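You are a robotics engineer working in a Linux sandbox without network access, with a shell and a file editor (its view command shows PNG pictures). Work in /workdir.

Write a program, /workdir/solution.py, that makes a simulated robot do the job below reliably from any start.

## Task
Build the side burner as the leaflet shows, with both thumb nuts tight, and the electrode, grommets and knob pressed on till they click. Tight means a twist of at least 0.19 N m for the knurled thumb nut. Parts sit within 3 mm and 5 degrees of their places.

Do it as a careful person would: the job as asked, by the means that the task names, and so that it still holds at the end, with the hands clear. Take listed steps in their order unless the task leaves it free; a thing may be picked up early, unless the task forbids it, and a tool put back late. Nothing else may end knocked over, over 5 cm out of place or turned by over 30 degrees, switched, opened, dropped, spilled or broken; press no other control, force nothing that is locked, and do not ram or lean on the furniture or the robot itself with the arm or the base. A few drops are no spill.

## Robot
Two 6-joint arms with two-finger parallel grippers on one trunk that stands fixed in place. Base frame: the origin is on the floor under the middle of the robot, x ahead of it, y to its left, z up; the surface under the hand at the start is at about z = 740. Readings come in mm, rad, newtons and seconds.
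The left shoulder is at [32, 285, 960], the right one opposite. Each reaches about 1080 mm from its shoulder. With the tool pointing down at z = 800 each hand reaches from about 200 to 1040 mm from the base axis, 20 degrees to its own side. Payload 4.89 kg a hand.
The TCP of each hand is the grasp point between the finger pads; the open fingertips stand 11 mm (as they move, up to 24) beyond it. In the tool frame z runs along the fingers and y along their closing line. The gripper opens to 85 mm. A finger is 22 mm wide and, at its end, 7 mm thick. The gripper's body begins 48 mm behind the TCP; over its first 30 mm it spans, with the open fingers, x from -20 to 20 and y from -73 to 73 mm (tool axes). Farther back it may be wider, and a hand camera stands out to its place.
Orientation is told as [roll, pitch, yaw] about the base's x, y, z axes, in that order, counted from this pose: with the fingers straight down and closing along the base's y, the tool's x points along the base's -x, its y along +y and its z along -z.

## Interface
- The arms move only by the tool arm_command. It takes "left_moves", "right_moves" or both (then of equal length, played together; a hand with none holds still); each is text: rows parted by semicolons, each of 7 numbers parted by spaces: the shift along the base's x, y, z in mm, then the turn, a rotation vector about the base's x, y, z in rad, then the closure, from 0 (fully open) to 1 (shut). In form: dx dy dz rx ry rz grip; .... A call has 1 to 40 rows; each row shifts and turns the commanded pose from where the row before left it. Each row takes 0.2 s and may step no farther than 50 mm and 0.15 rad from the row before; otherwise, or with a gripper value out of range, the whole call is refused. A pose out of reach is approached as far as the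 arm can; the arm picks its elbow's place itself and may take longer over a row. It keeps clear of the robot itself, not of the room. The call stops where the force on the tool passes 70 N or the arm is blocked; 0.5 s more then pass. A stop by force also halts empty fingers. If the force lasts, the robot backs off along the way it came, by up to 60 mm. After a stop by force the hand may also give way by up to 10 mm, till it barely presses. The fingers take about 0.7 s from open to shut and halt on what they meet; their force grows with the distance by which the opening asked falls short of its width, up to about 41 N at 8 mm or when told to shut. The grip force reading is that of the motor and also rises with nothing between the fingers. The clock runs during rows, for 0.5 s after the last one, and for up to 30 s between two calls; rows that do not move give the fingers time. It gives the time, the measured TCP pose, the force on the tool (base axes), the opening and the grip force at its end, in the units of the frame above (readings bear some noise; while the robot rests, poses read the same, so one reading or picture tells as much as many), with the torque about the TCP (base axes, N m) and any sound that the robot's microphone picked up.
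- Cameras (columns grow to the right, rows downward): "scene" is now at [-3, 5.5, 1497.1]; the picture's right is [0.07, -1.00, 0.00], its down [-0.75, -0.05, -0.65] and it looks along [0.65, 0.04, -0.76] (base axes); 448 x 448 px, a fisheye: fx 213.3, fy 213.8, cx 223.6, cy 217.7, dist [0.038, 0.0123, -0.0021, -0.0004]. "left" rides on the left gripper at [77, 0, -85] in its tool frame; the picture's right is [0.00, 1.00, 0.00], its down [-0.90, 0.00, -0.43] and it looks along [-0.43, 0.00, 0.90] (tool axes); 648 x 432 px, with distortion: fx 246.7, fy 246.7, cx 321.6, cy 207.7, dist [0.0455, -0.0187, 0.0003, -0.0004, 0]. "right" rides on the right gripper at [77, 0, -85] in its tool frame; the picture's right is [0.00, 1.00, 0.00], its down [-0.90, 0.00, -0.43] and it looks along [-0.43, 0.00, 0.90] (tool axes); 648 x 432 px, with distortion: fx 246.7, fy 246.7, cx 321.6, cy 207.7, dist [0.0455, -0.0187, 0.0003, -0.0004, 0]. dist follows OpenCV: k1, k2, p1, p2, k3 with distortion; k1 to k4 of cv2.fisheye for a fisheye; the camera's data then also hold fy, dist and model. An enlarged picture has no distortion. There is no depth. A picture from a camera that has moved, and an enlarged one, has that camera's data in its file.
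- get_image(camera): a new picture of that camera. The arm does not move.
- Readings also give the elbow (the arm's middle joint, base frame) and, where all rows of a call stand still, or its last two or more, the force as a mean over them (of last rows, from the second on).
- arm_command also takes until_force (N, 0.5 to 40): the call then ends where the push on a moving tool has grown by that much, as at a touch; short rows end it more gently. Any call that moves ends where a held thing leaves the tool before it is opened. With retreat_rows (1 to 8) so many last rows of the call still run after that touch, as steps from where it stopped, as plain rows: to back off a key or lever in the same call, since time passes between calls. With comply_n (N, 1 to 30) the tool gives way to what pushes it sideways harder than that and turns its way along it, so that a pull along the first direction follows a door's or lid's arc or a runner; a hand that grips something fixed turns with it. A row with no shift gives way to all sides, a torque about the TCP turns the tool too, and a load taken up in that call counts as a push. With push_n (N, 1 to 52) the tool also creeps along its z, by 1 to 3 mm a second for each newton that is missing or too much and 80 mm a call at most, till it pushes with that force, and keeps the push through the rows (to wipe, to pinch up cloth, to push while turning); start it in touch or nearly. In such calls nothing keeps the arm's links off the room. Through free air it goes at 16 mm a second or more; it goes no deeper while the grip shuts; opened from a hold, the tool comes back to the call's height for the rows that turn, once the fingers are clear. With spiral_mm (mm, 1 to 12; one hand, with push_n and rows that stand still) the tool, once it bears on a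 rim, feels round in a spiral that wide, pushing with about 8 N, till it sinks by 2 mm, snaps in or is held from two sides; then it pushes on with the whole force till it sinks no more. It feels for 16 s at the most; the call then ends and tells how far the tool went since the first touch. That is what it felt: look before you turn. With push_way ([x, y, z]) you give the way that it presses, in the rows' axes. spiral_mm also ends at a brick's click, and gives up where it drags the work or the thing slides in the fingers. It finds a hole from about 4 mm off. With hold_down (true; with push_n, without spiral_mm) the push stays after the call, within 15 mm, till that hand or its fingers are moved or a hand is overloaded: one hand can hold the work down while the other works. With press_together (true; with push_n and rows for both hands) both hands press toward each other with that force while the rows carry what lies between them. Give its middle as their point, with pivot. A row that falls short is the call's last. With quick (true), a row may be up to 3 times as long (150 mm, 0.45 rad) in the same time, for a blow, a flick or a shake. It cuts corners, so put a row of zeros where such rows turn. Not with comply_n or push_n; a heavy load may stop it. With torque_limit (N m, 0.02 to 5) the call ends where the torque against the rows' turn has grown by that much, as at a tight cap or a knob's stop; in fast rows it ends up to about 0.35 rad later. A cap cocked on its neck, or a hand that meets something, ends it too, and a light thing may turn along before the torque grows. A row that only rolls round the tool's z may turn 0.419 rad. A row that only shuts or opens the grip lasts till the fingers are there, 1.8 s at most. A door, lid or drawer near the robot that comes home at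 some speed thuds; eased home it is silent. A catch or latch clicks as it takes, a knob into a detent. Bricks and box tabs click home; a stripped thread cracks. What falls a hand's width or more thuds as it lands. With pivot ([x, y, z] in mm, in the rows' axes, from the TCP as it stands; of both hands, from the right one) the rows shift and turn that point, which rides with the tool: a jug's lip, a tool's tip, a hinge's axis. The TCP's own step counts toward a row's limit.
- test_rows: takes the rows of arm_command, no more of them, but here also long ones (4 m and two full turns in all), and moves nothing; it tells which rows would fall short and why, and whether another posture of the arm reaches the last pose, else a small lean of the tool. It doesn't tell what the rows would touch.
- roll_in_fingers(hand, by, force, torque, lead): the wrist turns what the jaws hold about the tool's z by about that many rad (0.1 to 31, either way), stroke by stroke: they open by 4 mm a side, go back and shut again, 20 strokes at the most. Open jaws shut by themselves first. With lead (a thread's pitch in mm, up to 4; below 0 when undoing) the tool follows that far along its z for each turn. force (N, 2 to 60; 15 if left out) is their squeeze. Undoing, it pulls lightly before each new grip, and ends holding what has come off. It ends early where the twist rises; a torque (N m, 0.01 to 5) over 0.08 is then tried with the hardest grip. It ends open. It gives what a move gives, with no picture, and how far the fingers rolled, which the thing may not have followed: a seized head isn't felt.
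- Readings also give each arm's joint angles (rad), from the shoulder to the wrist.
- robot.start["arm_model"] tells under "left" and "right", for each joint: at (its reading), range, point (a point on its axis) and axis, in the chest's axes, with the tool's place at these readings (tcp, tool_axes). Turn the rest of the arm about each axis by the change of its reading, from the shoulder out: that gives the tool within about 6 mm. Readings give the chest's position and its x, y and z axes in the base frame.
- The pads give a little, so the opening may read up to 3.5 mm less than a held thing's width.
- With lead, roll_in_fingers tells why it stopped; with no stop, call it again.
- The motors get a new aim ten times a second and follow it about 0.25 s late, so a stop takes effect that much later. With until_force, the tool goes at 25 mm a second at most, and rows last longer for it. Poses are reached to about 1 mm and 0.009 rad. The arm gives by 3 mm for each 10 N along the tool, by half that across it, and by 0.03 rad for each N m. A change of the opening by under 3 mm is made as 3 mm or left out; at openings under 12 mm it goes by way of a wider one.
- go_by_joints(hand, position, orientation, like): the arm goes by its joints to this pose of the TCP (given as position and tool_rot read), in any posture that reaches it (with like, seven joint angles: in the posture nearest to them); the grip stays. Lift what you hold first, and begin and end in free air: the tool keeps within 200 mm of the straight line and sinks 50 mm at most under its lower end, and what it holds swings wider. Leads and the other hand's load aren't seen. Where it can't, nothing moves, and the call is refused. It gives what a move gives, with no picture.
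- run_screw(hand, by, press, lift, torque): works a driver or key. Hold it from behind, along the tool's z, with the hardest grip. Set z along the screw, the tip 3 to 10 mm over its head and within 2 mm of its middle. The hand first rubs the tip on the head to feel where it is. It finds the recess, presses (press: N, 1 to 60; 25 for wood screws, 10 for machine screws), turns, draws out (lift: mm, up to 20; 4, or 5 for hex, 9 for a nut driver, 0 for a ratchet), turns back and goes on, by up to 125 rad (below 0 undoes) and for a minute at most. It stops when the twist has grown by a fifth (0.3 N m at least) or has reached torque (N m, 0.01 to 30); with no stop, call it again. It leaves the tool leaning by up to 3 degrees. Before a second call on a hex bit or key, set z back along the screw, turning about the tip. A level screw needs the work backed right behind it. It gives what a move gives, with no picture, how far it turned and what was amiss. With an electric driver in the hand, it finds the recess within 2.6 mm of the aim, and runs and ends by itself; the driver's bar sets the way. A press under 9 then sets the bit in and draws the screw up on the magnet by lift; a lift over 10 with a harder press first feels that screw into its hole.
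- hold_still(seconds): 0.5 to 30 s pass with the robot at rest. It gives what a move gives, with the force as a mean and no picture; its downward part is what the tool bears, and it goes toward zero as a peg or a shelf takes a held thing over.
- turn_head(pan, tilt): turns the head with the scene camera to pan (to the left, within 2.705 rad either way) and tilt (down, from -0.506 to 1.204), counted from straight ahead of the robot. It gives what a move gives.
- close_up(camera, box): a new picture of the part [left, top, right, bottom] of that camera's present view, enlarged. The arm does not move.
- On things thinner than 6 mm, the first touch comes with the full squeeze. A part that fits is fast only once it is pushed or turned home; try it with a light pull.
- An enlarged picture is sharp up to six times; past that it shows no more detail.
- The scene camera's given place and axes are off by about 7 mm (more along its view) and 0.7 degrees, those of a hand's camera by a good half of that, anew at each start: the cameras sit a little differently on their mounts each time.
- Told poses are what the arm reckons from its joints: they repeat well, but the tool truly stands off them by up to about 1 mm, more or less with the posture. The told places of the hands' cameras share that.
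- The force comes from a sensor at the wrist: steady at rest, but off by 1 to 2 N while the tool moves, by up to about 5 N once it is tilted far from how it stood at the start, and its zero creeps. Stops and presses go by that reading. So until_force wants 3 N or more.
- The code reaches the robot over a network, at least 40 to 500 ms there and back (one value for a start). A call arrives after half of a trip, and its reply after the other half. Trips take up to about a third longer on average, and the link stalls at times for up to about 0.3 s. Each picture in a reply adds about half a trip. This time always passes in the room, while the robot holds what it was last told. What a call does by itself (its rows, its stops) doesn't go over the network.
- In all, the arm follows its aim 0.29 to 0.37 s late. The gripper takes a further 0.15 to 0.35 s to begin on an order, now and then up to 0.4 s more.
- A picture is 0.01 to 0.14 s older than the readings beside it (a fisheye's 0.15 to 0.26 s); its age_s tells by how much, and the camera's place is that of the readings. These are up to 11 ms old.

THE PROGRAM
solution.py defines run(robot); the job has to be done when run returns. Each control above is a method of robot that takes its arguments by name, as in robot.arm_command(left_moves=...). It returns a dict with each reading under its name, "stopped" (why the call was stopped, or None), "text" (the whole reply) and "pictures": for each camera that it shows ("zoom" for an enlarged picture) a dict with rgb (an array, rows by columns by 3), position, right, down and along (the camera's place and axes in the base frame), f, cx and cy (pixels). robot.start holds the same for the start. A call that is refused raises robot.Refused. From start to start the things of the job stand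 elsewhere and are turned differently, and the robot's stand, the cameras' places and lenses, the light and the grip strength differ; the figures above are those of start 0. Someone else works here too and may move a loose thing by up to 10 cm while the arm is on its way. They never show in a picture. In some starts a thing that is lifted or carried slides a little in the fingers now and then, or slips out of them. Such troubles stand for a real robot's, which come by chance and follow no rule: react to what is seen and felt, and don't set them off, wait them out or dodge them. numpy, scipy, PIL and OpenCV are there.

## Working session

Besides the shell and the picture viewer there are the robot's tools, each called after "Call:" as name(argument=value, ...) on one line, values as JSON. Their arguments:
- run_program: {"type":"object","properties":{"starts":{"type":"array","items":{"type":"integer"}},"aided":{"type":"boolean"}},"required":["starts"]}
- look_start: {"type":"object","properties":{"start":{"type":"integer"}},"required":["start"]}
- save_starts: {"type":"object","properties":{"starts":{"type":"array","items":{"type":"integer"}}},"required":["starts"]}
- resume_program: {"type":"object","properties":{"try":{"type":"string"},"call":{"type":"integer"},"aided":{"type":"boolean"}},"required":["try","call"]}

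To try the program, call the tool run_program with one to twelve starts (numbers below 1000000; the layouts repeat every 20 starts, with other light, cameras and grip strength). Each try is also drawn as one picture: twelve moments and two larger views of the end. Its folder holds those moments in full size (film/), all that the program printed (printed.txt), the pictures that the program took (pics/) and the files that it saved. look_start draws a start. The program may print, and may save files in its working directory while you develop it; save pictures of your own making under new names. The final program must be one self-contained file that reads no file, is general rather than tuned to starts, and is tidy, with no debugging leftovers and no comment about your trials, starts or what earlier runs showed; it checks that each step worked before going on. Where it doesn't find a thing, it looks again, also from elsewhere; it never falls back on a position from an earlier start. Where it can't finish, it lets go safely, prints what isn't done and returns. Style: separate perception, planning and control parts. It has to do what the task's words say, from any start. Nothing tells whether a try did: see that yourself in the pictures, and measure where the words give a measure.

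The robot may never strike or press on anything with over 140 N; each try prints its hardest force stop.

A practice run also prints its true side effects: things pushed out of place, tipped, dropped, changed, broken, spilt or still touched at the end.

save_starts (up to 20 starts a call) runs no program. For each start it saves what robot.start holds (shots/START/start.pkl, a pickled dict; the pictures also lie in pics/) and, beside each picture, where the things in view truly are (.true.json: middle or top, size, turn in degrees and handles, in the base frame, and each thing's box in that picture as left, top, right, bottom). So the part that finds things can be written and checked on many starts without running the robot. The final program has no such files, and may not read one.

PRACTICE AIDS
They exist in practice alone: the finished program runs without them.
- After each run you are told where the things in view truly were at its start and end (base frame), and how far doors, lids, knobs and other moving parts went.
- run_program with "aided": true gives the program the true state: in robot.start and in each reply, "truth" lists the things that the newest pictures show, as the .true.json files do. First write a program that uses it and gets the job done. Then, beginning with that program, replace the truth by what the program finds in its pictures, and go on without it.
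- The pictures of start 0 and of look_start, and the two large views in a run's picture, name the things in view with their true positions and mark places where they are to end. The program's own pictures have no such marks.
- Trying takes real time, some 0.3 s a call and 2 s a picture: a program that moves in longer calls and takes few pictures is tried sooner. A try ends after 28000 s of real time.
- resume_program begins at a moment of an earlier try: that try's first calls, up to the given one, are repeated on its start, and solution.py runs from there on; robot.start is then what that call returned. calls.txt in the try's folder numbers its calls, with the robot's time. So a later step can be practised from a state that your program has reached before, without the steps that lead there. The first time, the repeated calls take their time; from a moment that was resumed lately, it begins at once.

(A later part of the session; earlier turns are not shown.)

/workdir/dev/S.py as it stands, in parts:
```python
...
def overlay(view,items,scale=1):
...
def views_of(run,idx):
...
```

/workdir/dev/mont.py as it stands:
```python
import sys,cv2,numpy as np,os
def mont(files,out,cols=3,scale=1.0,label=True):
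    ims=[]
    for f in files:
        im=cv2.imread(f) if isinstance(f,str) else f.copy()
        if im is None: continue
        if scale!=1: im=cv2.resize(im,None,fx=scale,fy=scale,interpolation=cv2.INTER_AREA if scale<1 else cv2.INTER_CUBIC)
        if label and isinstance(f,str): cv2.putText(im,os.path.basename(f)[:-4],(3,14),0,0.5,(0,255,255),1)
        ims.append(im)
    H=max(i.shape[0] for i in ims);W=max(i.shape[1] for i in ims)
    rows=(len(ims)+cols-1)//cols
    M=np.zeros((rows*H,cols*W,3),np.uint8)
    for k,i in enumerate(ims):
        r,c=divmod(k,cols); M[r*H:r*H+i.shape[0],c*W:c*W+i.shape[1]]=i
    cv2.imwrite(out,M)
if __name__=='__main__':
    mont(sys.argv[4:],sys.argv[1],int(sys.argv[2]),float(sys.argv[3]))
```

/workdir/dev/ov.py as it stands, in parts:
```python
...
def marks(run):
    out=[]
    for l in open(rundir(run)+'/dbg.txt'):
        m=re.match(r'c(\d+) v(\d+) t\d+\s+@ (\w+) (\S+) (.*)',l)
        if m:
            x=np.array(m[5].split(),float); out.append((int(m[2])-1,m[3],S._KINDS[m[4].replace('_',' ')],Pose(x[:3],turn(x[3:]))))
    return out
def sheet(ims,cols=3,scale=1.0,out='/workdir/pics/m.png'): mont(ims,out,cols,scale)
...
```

```bash
cd /workdir/dev; W=200 ./lg 019_start113 | head -130
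```

```text
c15 v7 t29 calibrated left [2.2 -0.0455 -1.7] [-0.00138 -0.00324 -0.00199] [652.2 -87.7 789.7] -0.037 [4.4 6.5 6.5 4.1 4.3 4.6 5.8]
c42 v20 t75 calibrated right [2.6 1.7 0.3] [-0.0 0.000574 0.00793] [651.6 -89.3 790.5] -0.038 [5.7 8.0 8.1 6.2 5.9 6.2 8.5]
c54 v26 t96 scene leaf[967.0 -35.0 872.0]T0.0s0.77 boar[658.0 -412.0 753.0]T0.0s0.86 supp[722.0 135.0 768.0]T0.0s0.62 guar[809.0 -334.0 768.0]T0.0s0.63 guar[868.0 -501.0 768.0]T0.0s0.49 base[476.0 118
c59 v28 t136 studied l burner base [475.7 119.0 751.0] moved [-0.0702 0.8 0.0] tilt 0. yaw 155.7 s 0.728 TRUE [0.3 -1.0 0.0] 0 -24. (740. 762.)
c59 v28 t136 == transfer burner base left cost 3.261 grasp [473.9 121.5 767.4] (-0.948 [0.0 0.0 0.0]) put [649.1 -87.7 817.8] (-0.561 [0.0 0.0 0.0]) seat
c61 v29 t140     confirm [0.5 -0.3 0.0] 0.6 0.69
c63 v29 t147 gripped l d [-0.3 0.1 0.3] r [0.0 0.0 -0.00244] F [0.1 -0.1 0.9] w 54. g [35.7]
c66 v30 t152     held ([-1.0 0.2 2.4] 0.006 -308 -0.21) ([-1.1 0.2 2.7] -0.009 -258 -0.19)
c66 v30 t152 held burner base NONE at [651.5 -89.0 834.9] TRUE ((652. -90. 833.) 0)
c68 v32 t152     pan [1.2 1.4 0.0] -0.002 0.52 [0.01 -0.05 0.0] 0.51
c69 v32 t157    ~ arm_ until_force=5.0 stopped in row 10 (left hand): FORCE
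c69 v32 t157 touched l d [0.4 0.1 13.7] r [-0.00107 -0.00169 -0.00132] F [0.3 0.0 0.9] w 54. g [35.7]
c70 v32 t163    ~ arm_ push_n=10.0 spiral_mm=3.5 the left went: [-1.0, -3.3, -5.5] | stopped in row 5 (left hand): SANK; the commanded pose is now the measured one
c70 v32 t163 spiral l d [-0.5 -3.2 8.1] r [-0.00253 0.0016 -0.00332] F [0.7 -0.1 2.1] w 53.6 g [35.5]
c71 v32 t166 eased l d [-0.6 -3.2 8.1] r [-0.00253 0.0016 -0.00332] F [0.4 -0.2 0.9] w 53.6 g [36.0]
c74 v33 t169     held ([-0.6 0.1 -0.8] 0.019 -593 -0.42) ([-1.1 0.05 2.8] 0.085 -141 -0.1)
c74 v33 t169 held burner base NONE at [653.1 -88.2 835.3] TRUE ((654. -90. 833.) 5)
c76 v35 t169     pan [0.03 0.3 0.0] -0.001 0.52 [-0.1 -0.07 0.0] 0.52
c77 v35 t174    ~ arm_ until_force=5.0 stopped in row 10 (left hand): FORCE
c77 v35 t174 touched l d [0.0151 -0.5 13.6] r [0.00317 -0.00435 0.0042] F [0.3 0.1 1.1] w 53.6 g [35.8]
c78 v35 t180    ~ arm_ push_n=10.0 spiral_mm=3.5 the left went: [-0.4, -3.7, -5.5] | stopped in row 5 (left hand): SANK; the commanded pose is now the measured one
c78 v35 t180 spiral l d [-0.3 -4.0 8.1] r [-0.0 0.00859 -0.00378] F [1.4 0.0 2.6] w 53.6 g [35.5]
c79 v35 t182 eased l d [-0.3 -4.0 8.1] r [0.0 0.00805 -0.00379] F [0.3 0.2 1.6] w 53.6 g [36.0]
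c82 v36 t185     held ([-0.7 0.09 -0.3] 0.021 -554 -0.4) ([-1.1 0.0 2.7] 0.078 -164 -0.12)
c82 v36 t185 held burner base NONE at [652.5 -87.5 836.0] TRUE ((653. -89. 834.) 5)
c84 v38 t185     pan [-0.1 -0.08 0.0] -0. 0.51 [-0.05 -0.08 0.0] 0.53
c85 v38 t190    ~ arm_ until_force=5.0 stopped in row 10 (left hand): FORCE
c85 v38 t190 touched l d [0.2 -0.2 13.4] r [0.0 -0.0036 0.00436] F [0.8 0.2 1.1] w 53.6 g [35.7]
c86 v38 t200    ~ arm_ push_n=10.0 spiral_mm=3.5 the left went: [-0.2, -4.2, -5.7] | stopped in row 5 (left hand): SANK; the commanded pose is now the measured one
c86 v38 t200 spiral l d [-0.2 -4.5 7.5] r [-0.0111 0.0178 -0.0166] F [0.2 -1.4 2.5] w 53.6 g [35.6]
c87 v38 t202 eased l d [-0.2 -4.5 7.5] r [-0.0111 0.0178 -0.0166] F [0.0 0.3 0.8] w 53.6 g [35.6]
c88 v38 t203 TROUBLE the burner base doesn't go in
c90 v39 t207     held ([-1.8 0.1 3.5] 0.046 287 0.1) ([-1.1 0.09 2.7] 0.07 436 0.16)
c90 v39 t207 held l burner base [477.2 117.5 772.4] moved [1.1 -1.4 -3.5] tilt 2.5 yaw 155.9 s 1. TRUE [-0.2 -0.5 2.6] 4 -18. (758. 792.)
c91 v39 t211    ~ arm_ until_force=5.0 stopped in row 11 (left hand): FORCE
c91 v39 t211 set down l d [0.5 0.2 -2.0] r [-0.0 -0.00163 0.00065] F [0.2 0.3 1.2] w 53.6 g [35.6]
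c97 v41 t220 studied l burner base [475.5 120.3 751.0] moved [-1.1 1.4 2.0] tilt 0. yaw 161.9 s 0.71 TRUE [0.5 -1.3 0.0] 0 -18. (740. 762.)
c97 v41 t220 == transfer burner base left cost 3.323 grasp [472.6 121.2 767.4] (-0.316 [0.0 0.0 0.0]) put [649.6 -87.8 817.8] (-0.04 [0.0 0.0 0.0]) seat
c99 v42 t223     confirm [-0.05 -0.1 0.0] 0.63 0.7
c101 v42 t230 gripped l d [0.4 -0.4 0.3] r [0.00476 -0.00154 0.0051] F [0.3 -0.7 0.7] w 54. g [35.7]
c104 v43 t235     held ([0.1 0.2 0.9] -0.001 400 0.32) ([0.01 0.2 0.9] 0.008 412 0.33)
c104 v43 t235 held l burner base [652.9 -87.8 834.4] moved [-0.0968 0.2 -0.9] tilt 0.2 yaw 177.8 s 1. TRUE [0.0999 -1.2 0.6] 1 -3. (824. 846.)
c106 v45 t235     pan [0.7 0.8 0.0] 0.004 0.44 [-0.4 -0.1 0.0] 0.41
c107 v45 t242    ~ arm_ until_force=5.0 stopped in row 19 (left hand): FORCE
c107 v45 t242 touched l d [0.2 -0.5 -0.6] r [0.00181 -0.000586 -0.00118] F [0.6 -0.3 1.3] w 54. g [35.6]
c110 v46 t245     sits [-0.7 -0.6 0.0] 0.424 0.138
c110 v46 t245 built l burner base [652.9 -87.2 801.5] moved [0.0 0.0 0.0] tilt 0. yaw 178. s 1. TRUE [0.1 -1.8 -0.5] 0 -2. (790. 812.)
c115 v48 t258 studied r thumb nut [655.5 -522.5 761.5] moved [-0.4 1.0 0.0] tilt 0. yaw 0. s 0.5 TRUE [0.5 0.5 -0.5] 0 108. (754. 769.)
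c115 v48 t258 == transfer thumb nut right cost 3.112 grasp [655.5 -522.5 781.6] (-0.262 [0.0 0.0 0.0]) put [590.9 -84.9 822.1] (0.488 [0.0 0.0 0.0]) seat
c117 v49 t262     confirm [-0.08 -0.3 0.0] 0.67 0.63
c119 v49 t269 gripped r d [-0.4 0.2 -0.00327] r [0.000896 -0.00438 -0.0] F [-0.4 -0.4 0.0] w 24.7 g [35.6]
c122 v50 t275     held ([0.01 -0.2 -1.2] -0.026 -49 -0.16) ([-0.9 -0.1 -11.5] -0.591 -48 -0.16)
c122 v50 t275 held thumb nut NONE at [590.5 -84.3 832.3] TRUE ((591. -84. 832.) 0)
c124 v52 t275     pan [-1.1 -2.2 0.0] -0.002 0.59 [0.3 -0.01 0.0] 0.58
c125 v52 t280    ~ arm_ until_force=5.0 stopped in row 11 (right hand): FORCE
c125 v52 t280 touched r d [-0.3 -0.3 5.9] r [-0.00177 -0.000936 -0.0] F [-0.4 0.0 0.3] w 24.7 g [35.8]
c126 v52 t347    ~ roll by=31.0 fingers rolled: 18.5 | strokes: 7
c127 v52 t413    ~ roll by=31.0 fingers rolled: 15.708 | strokes: 6
c128 v52 t450    ~ roll by=31.0 fingers rolled: 3.944 | strokes: 4 | stopped: TIGHT
c128 v52 t450 screwed r d [-0.1 -0.1 0.6] r [0.00542 -0.00221 0.3] F [-0.3 0.1 -0.4] w 37.6 g [0.1]
c131 v53 t454     sits [-0.4 0.1 0.0] 0.62 -0.17
c131 v53 t454 built r thumb nut [590.1 -87.1 802.0] moved [0.0 0.0 0.0] tilt 0. yaw 42.8 s 1. TRUE [-0.1 1.1 -1.0] 0 123. (794. 809.)
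c135 v55 t461 studied thumb nut NONE at [1054.5 -269.4 752.1] TRUE ((725. -333. 752.) 56)
c135 v55 t461 TROUBLE the thumb nut isn't where it was seen
c160 v67 t505 scene leaf[967.0 -35.0 872.0]T0.0s0.77 boar[658.0 -412.0 753.0]T0.0s0.86 supp[722.0 135.0 768.0]T0.0s0.62 guar[809.0 -334.0 768.0]T0.0s0.63 guar[868.0 -501.0 768.0]T0.0s0.49 ring[573.0 2
c165 v69 t519 studied r thumb nut [723.8 -334.3 753.0] moved [1.1 -0.0993 0.8] tilt 55.5 yaw 4.1 s 0.319 TRUE [1.2 1.3 -1.0] 56 159. (735. 769.)
c165 v69 t519 == transfer thumb nut right cost 14.098 grasp [735.6 -336.3 773.9] (0.269 [0.1 0.5 -0.0]) put [512.2 132.2 768.9] (0.785 [0.4 -0.4 0.0]) table
c167 v70 t527     confirm [0.9 0.03 0.0] 0.69 0.44
c169 v70 t534 gripped r d [0.5 -0.4 0.6] r [0.00109 0.0 0.000638] F [1.0 2.7 0.9] w 24.7 g [35.7]
c172 v71 t541     held ([0.2 -0.2 1.2] 0.009 242 0.56) ([-0.5 -0.2 2.1] 0.001 276 0.45)
c172 v71 t541 held r thumb nut [520.6 139.8 772.4] moved [0.4 0.1 -1.1] tilt 0.8 yaw 30.1 s 1. TRUE [1.4 1.2 -0.4] 1 -165. (764. 780.)
c173 v71 t545    ~ arm_ until_force=5.0 stopped in row 12 (right hand): FORCE
c173 v71 t545 set down r d [-0.0264 -0.2 0.2] r [0.00194 -0.00541 -0.00101] F [-0.3 -1.8 1.1] w 24.7 g [35.7]
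c180 v73 t562 studied l thumb nut [520.7 142.7 747.5] moved [0.6 2.9 -0.3] tilt 0. yaw 0. s 0.644 TRUE [0.3 -1.7 -0.5] 0 -165. (740. 755.)
c180 v73 t562 == transfer thumb nut left cost 3.444 grasp [520.7 142.7 767.6] (-0.524 [0.0 0.0 0.0]) put [714.1 -91.8 822.1] (-0.562 [0.0 0.0 0.0]) seat
c182 v74 t566     confirm [0.2 0.2 0.0] 0.67 0.76
c184 v74 t573 gripped l d [0.3 -0.8 -0.0334] r [0.00323 0.0016 -0.0014] F [0.3 0.3 0.7] w 23.9 g [35.4]
c187 v75 t578     held ([0.4 0.08 -0.5] -0.039 -41 -0.14) ([0.7 0.1 -0.8] -0.035 -40 -0.14)
c187 v75 t578 held thumb nut NONE at [713.8 -91.8 831.5] TRUE ((714. -93. 832.) 1)
c189 v77 t578     pan [0.9 2.1 0.0] -0.004 0.43 [-0.5 0.07 0.0] 0.46
c190 v77 t583    ~ arm_ until_force=5.0 stopped in row 11 (left hand): FORCE
c190 v77 t583 touched l d [0.2 -0.2 5.4] r [-0.000627 0.00276 -0.006] F [0.1 -0.1 0.9] w 23.9 g [35.9]
c191 v77 t650    ~ roll by=31.0 fingers rolled: 18.326 | strokes: 7
c192 v77 t714    ~ roll by=31.0 fingers rolled: 15.708 | strokes: 6
c193 v77 t751    ~ roll by=31.0 fingers rolled: 3.944 | strokes: 4 | stopped: TIGHT
c193 v77 t751 screwed l d [-1.3 0.2 0.9] r [-0.00419 0.00347 0.5] F [0.1 0.4 0.8] w 36.5 g [0.0]
c196 v78 t754     sits [-0.6 0.0182 0.0] 0.526 -0.324
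c196 v78 t754 built l thumb nut [714.4 -89.9 802.0] moved [0.0 0.0 0.0] tilt 0. yaw -2.4 s 1. TRUE [-0.4 -1.1 -1.0] 0 164. (794. 809.)
c201 v80 t768 studied r electrode [777.6 -612.2 746.0] moved [0.4 0.5 0.0] tilt 90. yaw -108.6 s 0.651 TRUE [0.4 0.2 0.0] 90 71. (740. 752.)
c201 v80 t768 == transfer electrode right cost 12.423 grasp [771.6 -629.9 763.6] (-1.895 [1.0 -0.3 0.0]) put [641.1 -146.1 820.2] (1.005 [0.4 -0.3 0.0]) seat
c203 v81 t775     confirm [-0.5 -1.1 0.0] 0.79 0.66
c205 v81 t782 gripped r d [-0.1 -0.1 -0.2] r [0.000512 -0.00226 -0.0] F [-0.1 -2.0 0.2] w 12.2 g [35.9]
c208 v82 t791     held ([0.2 -0.1 -0.05] -0.019 23 0.08) ([0.8 -0.1 -0.9] -0.035 38 0.13)
c208 v82 t791 held r electrode [650.2 -130.1 832.1] moved [0.0146 -0.2 -0.047] tilt 1. yaw 57.8 s 1. TRUE [0.8 1.1 -0.1] 0 -122. (811. 852.)
c210 v84 t791     pan [-0.6 -2.4 0.0] 0.002 0.52 [0.02 -0.3 0.0] 0.51
c211 v84 t797    ~ arm_ until_force=5.0 stopped in row 16 (right hand): FORCE
c211 v84 t797 touched r d [0.0375 -0.0971 1.5] r [0.00269 -0.00354 0.000626] F [-0.1 -2.0 1.7] w 12.2 g [36.0]
c212 v84 t799 pressed 12.0 r d [0.0375 0.00286 1.2] r [0.00238 -0.0116 0.00276] F [-2.6 -2.1 11.4] w 12.2 g [35.8]
c213 v84 t801    ~ arm_ push_n=18.0 heard: snap
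c213 v84 t801 pressed 18.0 r d [-0.4 -0.0971 0.0674] r [0.00709 -0.0135 0.00422] F [-5.5 -3.1 17.1] w 12.2 g [35.8]
c214 v84 t803 eased r d [-0.3 0.00286 0.3] r [-0.00218 -0.00566 0.00223] F [-3.1 -1.8 2.0] w 12.2 g [36.2]
c217 v85 t807     sits [-0.4 -0.0798 0.0] 0.689 0.355
c217 v85 t807 built r electrode [650.0 -133.9 801.5] moved [0.0 0.0 0.0] tilt 0. yaw 57.7 s 1. TRUE [1.0 0.9 -0.5] 0 -121. (781. 821.)
c221 v87 t814 studied r grommet [717.8 -270.2 749.5] moved [-0.2 0.4 0.0] tilt 0. yaw 0. s 0.823 TRUE [1.2 0.2 -0.5] 0 86. (740. 759.)
c221 v87 t814 == transfer grommet right cost 9.705 grasp [717.5 -269.0 775.3] (1.833 [0.2 0.0518 -0.0]) put [580.1 -156.5 818.8] (0.484 [0.093 -0.2 0.0]) seat
c223 v88 t824     confirm [0.2 0.09 0.0] 0.73 0.85
c225 v88 t831 gripped r d [0.3 -0.3 -0.0301] r [-0.00432 -0.00319 0.00101] F [0.1 -0.4 0.8] w 13.3 g [15.8]
c228 v89 t837     held ([-0.5 -0.2 1.0] 0.005 206 0.49) ([-3.2 -0.7 5.2] 0.011 222 0.56)
c228 v89 t837 held r grommet [579.9 -158.1 821.2] moved [0.7 0.2 -0.9] tilt 0.5 yaw -77. s 1. TRUE [-0.9 0.0597 0.8] 0 8. (813. 832.)
c230 v91 t837     pan [-0.3 0.6 0.0] 0.003 0.6 [0.2 -0.08 0.0] 0.6
c231 v91 t843    ~ arm_ until_force=5.0 stopped in row 12 (right hand): FORCE
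c231 v91 t843 touched r d [0.6 0.2 3.7] r [0.00292 -0.00349 0.0] F [0.6 -0.7 -1.1] w 16.7 g [28.3]
c232 v91 t852    ~ arm_ push_n=10.0 spiral_mm=3.5 the right went: [0.6, -0.1, 0.0] | stopped in row 5 (right hand): SANK; the commanded pose is now the measured one
c232 v91 t852 spiral r d [1.4 0.4 -0.2] r [-0.00131 0.00446 0.0024] F [-0.1 0.4 1.6] w 16.7 g [28.6]
c233 v91 t854 eased r d [1.5 0.3 -0.0553] r [-0.00131 0.00446 0.0024] F [-0.4 0.2 0.8] w 16.7 g [28.7]
c234 v91 t856 pressed 12.0 r d [1.8 0.2 -0.3] r [0.00183 0.00273 0.0018] F [-2.6 1.7 12.0] w 16.7 g [28.2]
c235 v91 t858 pressed 18.0 r d [1.8 0.4 -0.4] r [-0.000688 -0.000876 0.002] F [-1.6 -1.1 18.2] w 16.7 g [28.3]
c236 v91 t860    ~ arm_ push_n=23.0 heard: snap
c236 v91 t860 pressed 23.0 r d [1.5 0.8 -2.3] r [0.00277 0.000968 0.00281] F [-5.0 1.2 21.2] w 16.7 g [27.8]
c237 v91 t862 eased r d [1.6 0.8 -2.4] r [0.00175 0.00496 0.002] F [-0.4 2.5 0.4] w 16.7 g [27.9]
c240 v92 t865     sits [-0.2 -0.1 0.0] 0.776 0.76
c240 v92 t865 built r grommet [579.2 -156.7 793.0] moved [0.0 0.0 0.0] tilt 0. yaw -77.1 s 1. TRUE [0.8 0.7 0.0447] 0 6. (783. 802.)
c244 v94 t871 studied r grommet [572.4 -384.5 749.5] moved [0.1 0.0834 0.0] tilt 0. yaw 0. s 0.816 TRUE [0.6 0.5 -0.5] 0 1. (740. 759.)
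c244 v94 t871 == transfer grommet right cost 3.206 grasp [572.4 -384.5 773.3] (0. [0.0 0.0 0.0]) put [719.1 -161.9 816.7] (0.486 [0.0 0.0 0.0]) seat
c246 v95 t875     confirm [0.1 -0.2 0.0] 0.73 0.81
c248 v95 t882 gripped r d [0.0304 0.1 0.6] r [0.00699 -0.00202 -0.00499] F [-0.5 -0.2 0.7] w 13.7 g [17.9]
c251 v96 t888     held ([-0.6 -1.0 0.8] 0.044 188 0.48) ([-2.7 -1.0 4.0] 0.057 203 0.54)
c251 v96 t888 held r grommet [719.7 -162.1 820.8] moved [1.0 -0.7 -0.8] tilt 2.7 yaw 27.4 s 1. TRUE [-0.7 1.1 1.2] 2 45. (812. 831.)
c253 v98 t888     pan [0.5 0.3 0.0] -0.003 0.51 [-0.2 -0.05 0.0] 0.61
c254 v98 t894    ~ arm_ until_force=5.0 stopped in row 16 (right hand): FORCE
```

View /workdir/runs/019_start113/film.png

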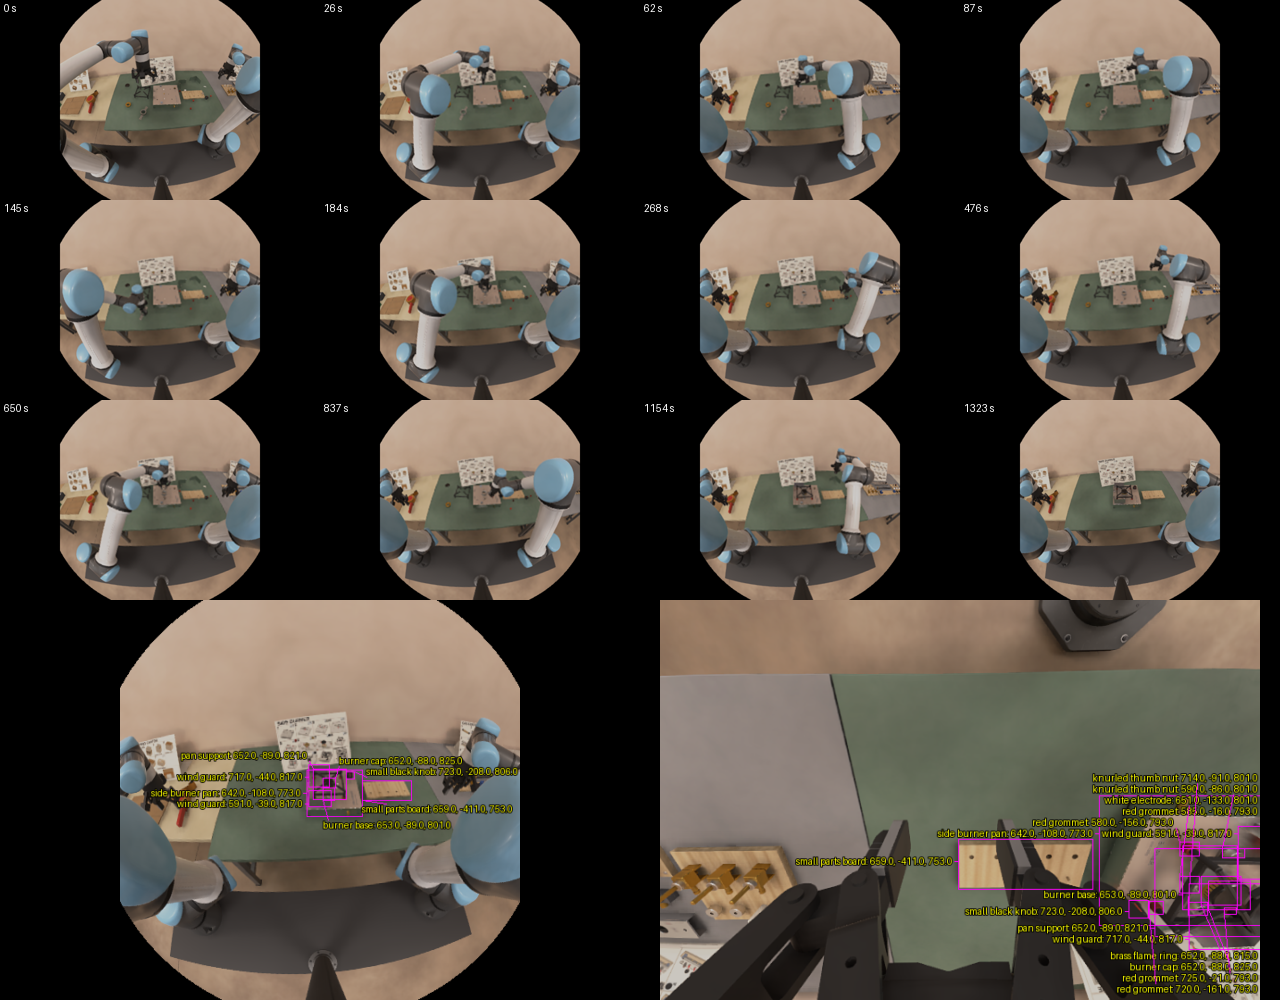

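```bash
cd /workdir/dev; W=200 ./lg 019_start113 | tail -n +131 | grep -v "confirm\|gripped\|pressed\|eased\|== tr" | head -120; cat S.py
```

```text
c254 v98 t894 touched r d [0.3 -0.7 0.2] r [0.00158 0.0 -0.0] F [-0.3 0.1 1.6] w 16.7 g [36.1]
c257 v98 t900    ~ arm_ push_n=23.0 heard: snap
c261 v99 t905     sits [-0.2 -0.0838 0.0] 0.774 0.753
c261 v99 t905 built r grommet [719.1 -161.9 793.0] moved [0.0 0.0 0.0] tilt 0. yaw 27.7 s 1. TRUE [0.9 0.9 0.0447] 0 49. (783. 802.)
c265 v101 t912 studied r grommet [479.5 -328.7 749.5] moved [-0.3 0.0986 0.0] tilt 0. yaw 0. s 0.818 TRUE [0.5 0.7 -0.5] 0 178. (740. 759.)
c272 v103 t930     held ([0.4 -0.7 1.1] 0.03 192 0.5) ([-1.5 -0.6 3.8] 0.019 201 0.55)
c272 v103 t930 held r grommet [724.8 -22.1 821.0] moved [-0.6 -0.5 -1.1] tilt 1.5 yaw -32.1 s 1. TRUE [0.2 1.1 1.0] 1 140. (812. 832.)
c274 v105 t930     pan [-0.1 -0.2 0.0] 0.003 0.52 [-0.3 0.3 0.0] 0.61
c275 v105 t936    ~ arm_ until_force=5.0 stopped in row 16 (right hand): FORCE
c275 v105 t936 touched r d [0.7 -0.7 -0.2] r [0.00442 -0.000538 -0.000865] F [0.8 -0.4 1.4] w 16.3 g [35.6]
c278 v105 t942    ~ arm_ push_n=23.0 heard: snap
c282 v106 t948     sits [0.0348 0.0424 0.0] 0.802 0.768
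c282 v106 t948 built r grommet [724.1 -21.8 793.0] moved [0.0 0.0 0.0] tilt 0. yaw -32.2 s 1. TRUE [0.9 0.8 0.0447] 0 140. (783. 802.)
c286 v108 t956 studied r grommet [619.5 -618.9 749.5] moved [0.0556 0.5 0.0] tilt 0. yaw 0. s 0.806 TRUE [0.5 0.9 -0.5] 0 97. (740. 759.)
c293 v110 t974     held ([-1.2 0.05 0.5] 0.068 234 0.57) ([-3.1 -0.8 3.3] 0.071 260 0.66)
c293 v110 t974 held r grommet [585.7 -16.2 821.7] moved [0.9 0.9 -0.5] tilt 4.2 yaw 58.1 s 1. TRUE [0.3 -0.8 1.3] 2 154. (813. 833.)
c295 v112 t974     pan [0.7 -0.3 0.0] -0.003 0.5 [-0.5 0.03 0.0] 0.67
c296 v112 t980    ~ arm_ until_force=5.0 stopped in row 15 (right hand): FORCE
c296 v112 t980 touched r d [0.3 0.3 0.2] r [-0.00243 -0.00692 -0.000521] F [-0.3 0.3 1.2] w 16.7 g [28.4]
c299 v112 t987    ~ arm_ push_n=23.0 heard: snap
c303 v113 t993     sits [-0.1 -0.3 0.0] 0.778 0.775
c303 v113 t993 built r grommet [584.6 -16.6 793.0] moved [0.0 0.0 0.0] tilt 0. yaw 57.7 s 1. TRUE [0.4 0.6 0.0447] 0 155. (783. 802.)
c308 v115 t1005 studied l flame ring [573.0 275.8 749.0] moved [-0.4 0.2 0.0] tilt 0. yaw 0. s 0.536 TRUE [1.0 -0.8 0.0] 0 17. (740. 758.)
c315 v117 t1021     held ([0.4 0.3 0.7] 0.013 665 0.45) ([0.4 0.3 0.8] -0.005 732 0.5)
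c315 v117 t1021 held l flame ring [652.5 -90.0 843.3] moved [-0.0175 0.5 -0.7] tilt 0.5 yaw -32.4 s 1. TRUE [0.5 -1.0 0.7] 0 -15. (834. 853.)
c317 v119 t1021     pan [0.6 2.1 0.0] 0.004 0.46 [-0.2 0.2 0.0] 0.46
c318 v119 t1027    ~ arm_ until_force=5.0 stopped in row 15 (left hand): FORCE
c318 v119 t1027 touched l d [0.1 0.6 -0.9] r [0.0 -0.00481 0.00202] F [0.2 0.0 -1.0] w 58.1 g [35.8]
c321 v120 t1031     sits [-0.0534 0.3 0.0] 0.687 0.532
c321 v120 t1031 built l flame ring [652.0 -87.1 815.5] moved [0.0 0.0 0.0] tilt 0. yaw -32.1 s 1. TRUE [-0.0463 -0.9 -0.5] 0 -15. (806. 824.)
c325 v122 t1038 studied l burner cap [867.6 332.4 747.5] moved [0.2 -0.068 0.0] tilt 0. yaw 0. s 0.703 TRUE [0.4 -1.4 -0.5] 0 -145. (740. 755.)
c332 v124 t1054     held ([0.3 0.3 1.6] 0.01 892 0.72) ([0.07 0.2 1.9] 0.004 919 0.75)
c332 v124 t1054 held l burner cap [652.1 -87.0 853.0] moved [-0.0108 0.4 -1.6] tilt 0.4 yaw -46.8 s 1. TRUE [-0.1 -1.0 1.0] 1 168. (846. 862.)
c334 v126 t1054     pan [0.1 -0.2 0.0] 0. 0.49 [-0.2 0.3 0.0] 0.47
c335 v126 t1060    ~ arm_ until_force=5.0 stopped in row 15 (left hand): FORCE
c335 v126 t1060 touched l d [0.1 -0.1 -1.5] r [0.00425 0.00558 0.00199] F [0.1 0.4 1.4] w 56.6 g [35.9]
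c338 v127 t1064     sits [-0.4 -0.00757 0.0] 0.6 0.787
c338 v127 t1064 built l burner cap [651.9 -87.0 826.0] moved [0.0 0.0 0.0] tilt 0. yaw -47.1 s 1. TRUE [0.076 -1.0 -1.0] 0 168. (818. 833.)
c342 v129 t1071 studied l pan support [721.8 135.4 767.5] moved [-0.5 0.6 0.0] tilt 0. yaw 80.4 s 0.718 TRUE [1.2 -1.4 -0.5] 0 -100. (740. 795.)
c349 v131 t1087     held ([-0.7 0.01 1.5] -0.006 3713 0.62) ([-0.4 -0.3 1.0] -0.018 3853 0.59)
c349 v131 t1087 held l pan support [652.4 -87.1 850.4] moved [0.5 -0.5 -1.5] tilt 0.3 yaw 87.9 s 1. TRUE [0.6 -0.9 1.6] 0 -92. (824. 880.)
c351 v133 t1087     pan [0.2 -0.1 0.0] -0.001 0.48 [-0.04 0.05 0.0] 0.5
c352 v133 t1095    ~ arm_ until_force=5.0 stopped in row 16 (left hand): FORCE
c352 v133 t1095 touched l d [0.0746 0.0396 -2.6] r [-0.00221 -0.00667 0.0] F [-0.1 0.2 -4.5] w 6.1 g [35.4]
c355 v134 t1098     sits [-0.5 0.3 0.0] 0.444 0.629
c355 v134 t1098 built l pan support [652.0 -87.0 822.5] moved [0.0 0.0 0.0] tilt 0. yaw 87.9 s 1. TRUE [-0.0453 -2.0 -1.5] 0 -92. (794. 849.)
c360 v136 t1112 studied r wind guard [808.8 -334.1 767.5] moved [-0.0426 -0.1 0.0] tilt 0. yaw -176.3 s 0.925 TRUE [2.2 2.1 -0.5] 0 -86. (740. 795.)
c367 v138 t1130     held [-0.00169 -0.0731 -0.00502] -0. 0.43
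c367 v138 t1130 held r wind guard [715.6 -41.4 852.4] moved [0.073 -0.00291 0.00216] tilt 0.2 yaw 177.7 s 1. TRUE [1.4 0.4 -0.4] 0 -92. (824. 879.)
c369 v140 t1130     pan [-0.3 -2.2 0.0] -0.003 0.5 [0.03 -0.2 0.0] 0.55
c370 v140 t1137    ~ arm_ until_force=5.0 stopped in row 19 (right hand): FORCE
c370 v140 t1137 touched r d [0.2 0.1 0.3] r [0.00188 -0.0019 -0.0] F [-0.5 0.7 1.3] w 2.7 g [31.1]
c373 v141 t1142     sits [0.1 -0.3 0.0] 0.67 0.148
c373 v141 t1142 built r wind guard [715.5 -45.2 818.0] moved [0.0 0.0 0.0] tilt 0. yaw 177.7 s 1. TRUE [1.5 1.2 -1.0] 0 -93. (790. 845.)
c377 v143 t1149 studied r wind guard [868.1 -500.7 767.5] moved [-0.3 0.3 0.0] tilt 0. yaw 107.5 s 0.82 TRUE [1.9 -0.3 -0.5] 0 -163. (740. 795.)
c383 v144 t1164    ~ arm_ stopped in row 4 (right hand): the held thing left the tool; the commanded pose is now the measured one
c383 v144 t1164 TROUBLE the right hand was stopped (stopped in row 4 (right hand): the held thing left the tool; the commanded pose is now the measured one)
c410 v156 t1213 scene leaf[967.0 -35.0 872.0]T0.0s0.77 boar[658.0 -412.0 753.0]T0.0s0.86 knob[594.0 -549.0 761.0]T0.5s0.42 guar[874.0 -478.0 768.0]T0.0s0.57
c415 v158 t1228 studied r wind guard [873.3 -477.2 767.5] moved [-0.6 0.7 0.0] tilt 0. yaw 108.2 s 0.94 TRUE [1.7 0.2 -0.5] 0 -162. (740. 795.)
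c422 v160 t1248     held [-0.002 0.2 0.000927] -0. 0.539
c422 v160 t1248 held r wind guard [592.1 -40.8 851.8] moved [-0.2 0.00699 -0.0038] tilt 0.5 yaw -92.6 s 1. TRUE [-0.1 0.8 0.2] 0 -3. (824. 879.)
c424 v162 t1248     pan [-0.2 0.2 0.0] 0.006 0.51 [-0.0 -0.2 0.0] 0.53
c425 v162 t1255    ~ arm_ until_force=5.0 stopped in row 19 (right hand): FORCE
c425 v162 t1255 touched r d [0.0536 0.8 0.2] r [0.00241 -0.00306 -0.0] F [-0.8 0.5 1.3] w 2.7 g [31.3]
c428 v163 t1259     sits [0.2 -0.4 0.0] 0.784 0.149
c428 v163 t1259 built r wind guard [591.4 -40.5 818.0] moved [0.0 0.0 0.0] tilt 0. yaw -92. s 1. TRUE [-0.4 1.5 -1.0] 0 -2. (790. 845.)
c432 v165 t1266 studied r knob [593.2 -548.7 761.4] moved [-0.7 0.3 0.2] tilt 29.9 yaw 160.4 s 0.39 TRUE [1.8 -0.3 -0.4] 29 159. (738. 783.)
c439 v167 t1290     held ([0.3 -0.2 0.7] 0.004 462 0.36) ([1.5 -0.09 1.0] -0.421 528 0.38)
c439 v167 t1290 held r knob [722.9 -210.5 841.6] moved [0.2 0.0 -0.8] tilt 0.4 yaw -2.1 s 1. TRUE [0.1 1.5 -0.6] 5 -1. (826. 857.)
c441 v169 t1290     pan [0.2 -0.2 0.0] -0.003 0.53 [-0.1 -0.2 0.0] 0.61
c442 v169 t1296    ~ arm_ until_force=5.0 stopped in row 12 (right hand): FORCE
c442 v169 t1296 touched r d [0.3 -0.1 11.6] r [-0.00497 0.0058 0.000862] F [1.2 -0.9 0.0] w 38. g [35.8]
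c443 v169 t1305    ~ arm_ push_n=10.0 spiral_mm=3.5 the right went: [0.3, 1.0, 0.2] | stopped in row 5 (right hand): SANK; the commanded pose is now the measured one
c443 v169 t1305 spiral r d [0.2 0.8 2.3] r [-0.0143 -0.00117 -0.00625] F [-0.4 -2.4 3.0] w 38. g [35.9]
c446 v169 t1311    ~ arm_ push_n=18.0 heard: snap
c450 v170 t1317     sits [0.3 -0.2 0.0] 0.653 0.541
c450 v170 t1317 built r knob [722.3 -209.6 806.6] moved [0.0 0.0 0.0] tilt 0. yaw -2.1 s 1. TRUE [0.7 1.6 -0.6] 0 -2. (793. 820.)
c451 v170 t1323 end real 1434.165
import glob as _g
for _f in sorted(_g.glob('/workdir/dev/src/*.py'))+['/workdir/dev/dbg.py']: exec(compile(open(_f).read(),_f,'exec'))
VERBOSE=False
def dbg(*a):
    if VERBOSE: print(*map(_fmt,a))
dbg2=dbg
import pickle, json, time
from mont import mont
np.set_printoptions(precision=3,suppress=True,linewidth=200)
def overlay(view,items,scale=1):
    im=cv2.resize(view.rgb[...,::-1].copy(),None,fx=scale,fy=scale,interpolation=cv2.INTER_CUBIC)
    for shape,pose in items:
        pts,_=shape.edges(pose.local(view.eye)); w=pose(pts)
        if len(w)==0: continue
        hid=view.behind_fingers(w)
        for (u,v),h in zip((view.project(w)+.5)*scale-.5,hid):
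            if -5<u<5000 and -5<v<5000: cv2.circle(im,(int(round(u*16)),int(round(v*16))),12,(255,0,255) if h else (0,255,255),-1,cv2.LINE_AA,4)
    return im
def load(run):
    log=pickle.load(open(f'/workdir/runs/{run}/log.pkl','rb')); out=[]
    for tag,side,pic,op,mp,mR in log:
        v=View(pic,op,Pose(mp,mR),None); v.tag=tag; v.side=side; v.opening=op; out.append(v)
    return out
def rundir(run): return sorted(_g.glob(f'/workdir/runs/{run}*'))[-1]
def views_of(run,idx):
    f=open(rundir(run)+'/views.pkl','rb'); out={}; k=0
    while k<=max(idx):
        try: side,pic,op,mp,mR,tt,truth,n=pickle.load(f)
        except EOFError: break
        if k in idx:
            pic['rgb']=cv2.imdecode(pic['rgb'],1); v=View(pic,op,Pose(mp,mR),tt); v.side=side; v.truth=truth; v.opening=op; out[k]=v
        k+=1
    return [out[k] for k in idx if k in out]
def truths(run): return pickle.load(open(f'/workdir/runs/{run}/truth.pkl','rb'))
def runof(k): return sorted(p.split('/')[-1] for p in _g.glob(f'/workdir/runs/01[234]_start{k}'))[-1]
```

```bash
cd /workdir/dev; cat ov.py; cat mont.py; grep "held burner\|@ held burner" ../runs/019_start113/dbg.txt
```

```text
from S import *
import S,re
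def marks(run):
    out=[]
    for l in open(rundir(run)+'/dbg.txt'):
        m=re.match(r'c(\d+) v(\d+) t\d+\s+@ (\w+) (\S+) (.*)',l)
        if m:
            x=np.array(m[5].split(),float); out.append((int(m[2])-1,m[3],S._KINDS[m[4].replace('_',' ')],Pose(x[:3],turn(x[3:]))))
    return out
def sheet(ims,cols=3,scale=1.0,out='/workdir/pics/m.png'): mont(ims,out,cols,scale)
if __name__=='__main__':
    # ov.py kindword run [run..]
    ims=[]
    for run in sys.argv[2:] if (sys:=__import__('sys')) else 0:
        for i,tag,kind,pose in marks(run):
            if kind.name.endswith(sys.argv[1]):
                for v in views_of(run,[i-1,i] if tag=='studied' else [i]): ims.append(overlay(v,[(kind.shape,pose)]))
    sheet(ims[:12])
import sys,cv2,numpy as np,os
def mont(files,out,cols=3,scale=1.0,label=True):
    ims=[]
    for f in files:
        im=cv2.imread(f) if isinstance(f,str) else f.copy()
        if im is None: continue
        if scale!=1: im=cv2.resize(im,None,fx=scale,fy=scale,interpolation=cv2.INTER_AREA if scale<1 else cv2.INTER_CUBIC)
        if label and isinstance(f,str): cv2.putText(im,os.path.basename(f)[:-4],(3,14),0,0.5,(0,255,255),1)
        ims.append(im)
    H=max(i.shape[0] for i in ims);W=max(i.shape[1] for i in ims)
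    rows=(len(ims)+cols-1)//cols
    M=np.zeros((rows*H,cols*W,3),np.uint8)
    for k,i in enumerate(ims):
        r,c=divmod(k,cols); M[r*H:r*H+i.shape[0],c*W:c*W+i.shape[1]]=i
    cv2.imwrite(out,M)
if __name__=='__main__':
    mont(sys.argv[4:],sys.argv[1],int(sys.argv[2]),float(sys.argv[3]))
c66 v30 t152       @ held burner_base 651.53076 -89.03020 823.88414 -0.00265 0.00160 3.10119
c66 v30 t152 held burner base NONE at [651.5 -89.0 834.9] TRUE ((652. -90. 833.) 0)
c74 v33 t169       @ held burner_base 653.10384 -88.18463 824.29732 0.00161 0.00265 3.09919
c74 v33 t169 held burner base NONE at [653.1 -88.2 835.3] TRUE ((654. -90. 833.) 5)
c82 v36 t185       @ held burner_base 652.51669 -87.49220 824.95194 0.00000 0.00000 3.09819
c82 v36 t185 held burner base NONE at [652.5 -87.5 836.0] TRUE ((653. -89. 834.) 5)
c90 v39 t207       @ held burner_base 476.88002 117.87479 761.42391 0.04479 -0.04236 2.72056
c104 v43 t235       @ held burner_base 652.91081 -87.80054 823.41462 -0.00161 0.00469 3.10259
c332 v124 t1054       @ held burner_cap 652.07367 -86.96802 845.48899 0.00260 0.00604 -0.81701
```

```bash
cd /workdir/dev; cat > sh.py <<'E'
from ov import *
import sys
# sh.py run idx[,idx..] [cols] [scale] : overlays marks
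run=sys.argv[1]; idx=[int(x) for x in sys.argv[2].split(',')]
mk=marks(run); ims=[]
for i,v in zip(idx,views_of(run,idx)):
    items=[(k.shape,p) for j,tag,k,p in mk if j==i or (tag=='studied' and j==i+1)]
    im=overlay(v,items); cv2.putText(im,str(i),(3,14),0,0.5,(0,255,255),1); ims.append(im)
sheet(ims,int(sys.argv[3]) if len(sys.argv)>3 else 2,float(sys.argv[4]) if len(sys.argv)>4 else 1.0)
E
python sh.py 019_start113 28,29,32,42,49,74
```

```text
(no output)
```

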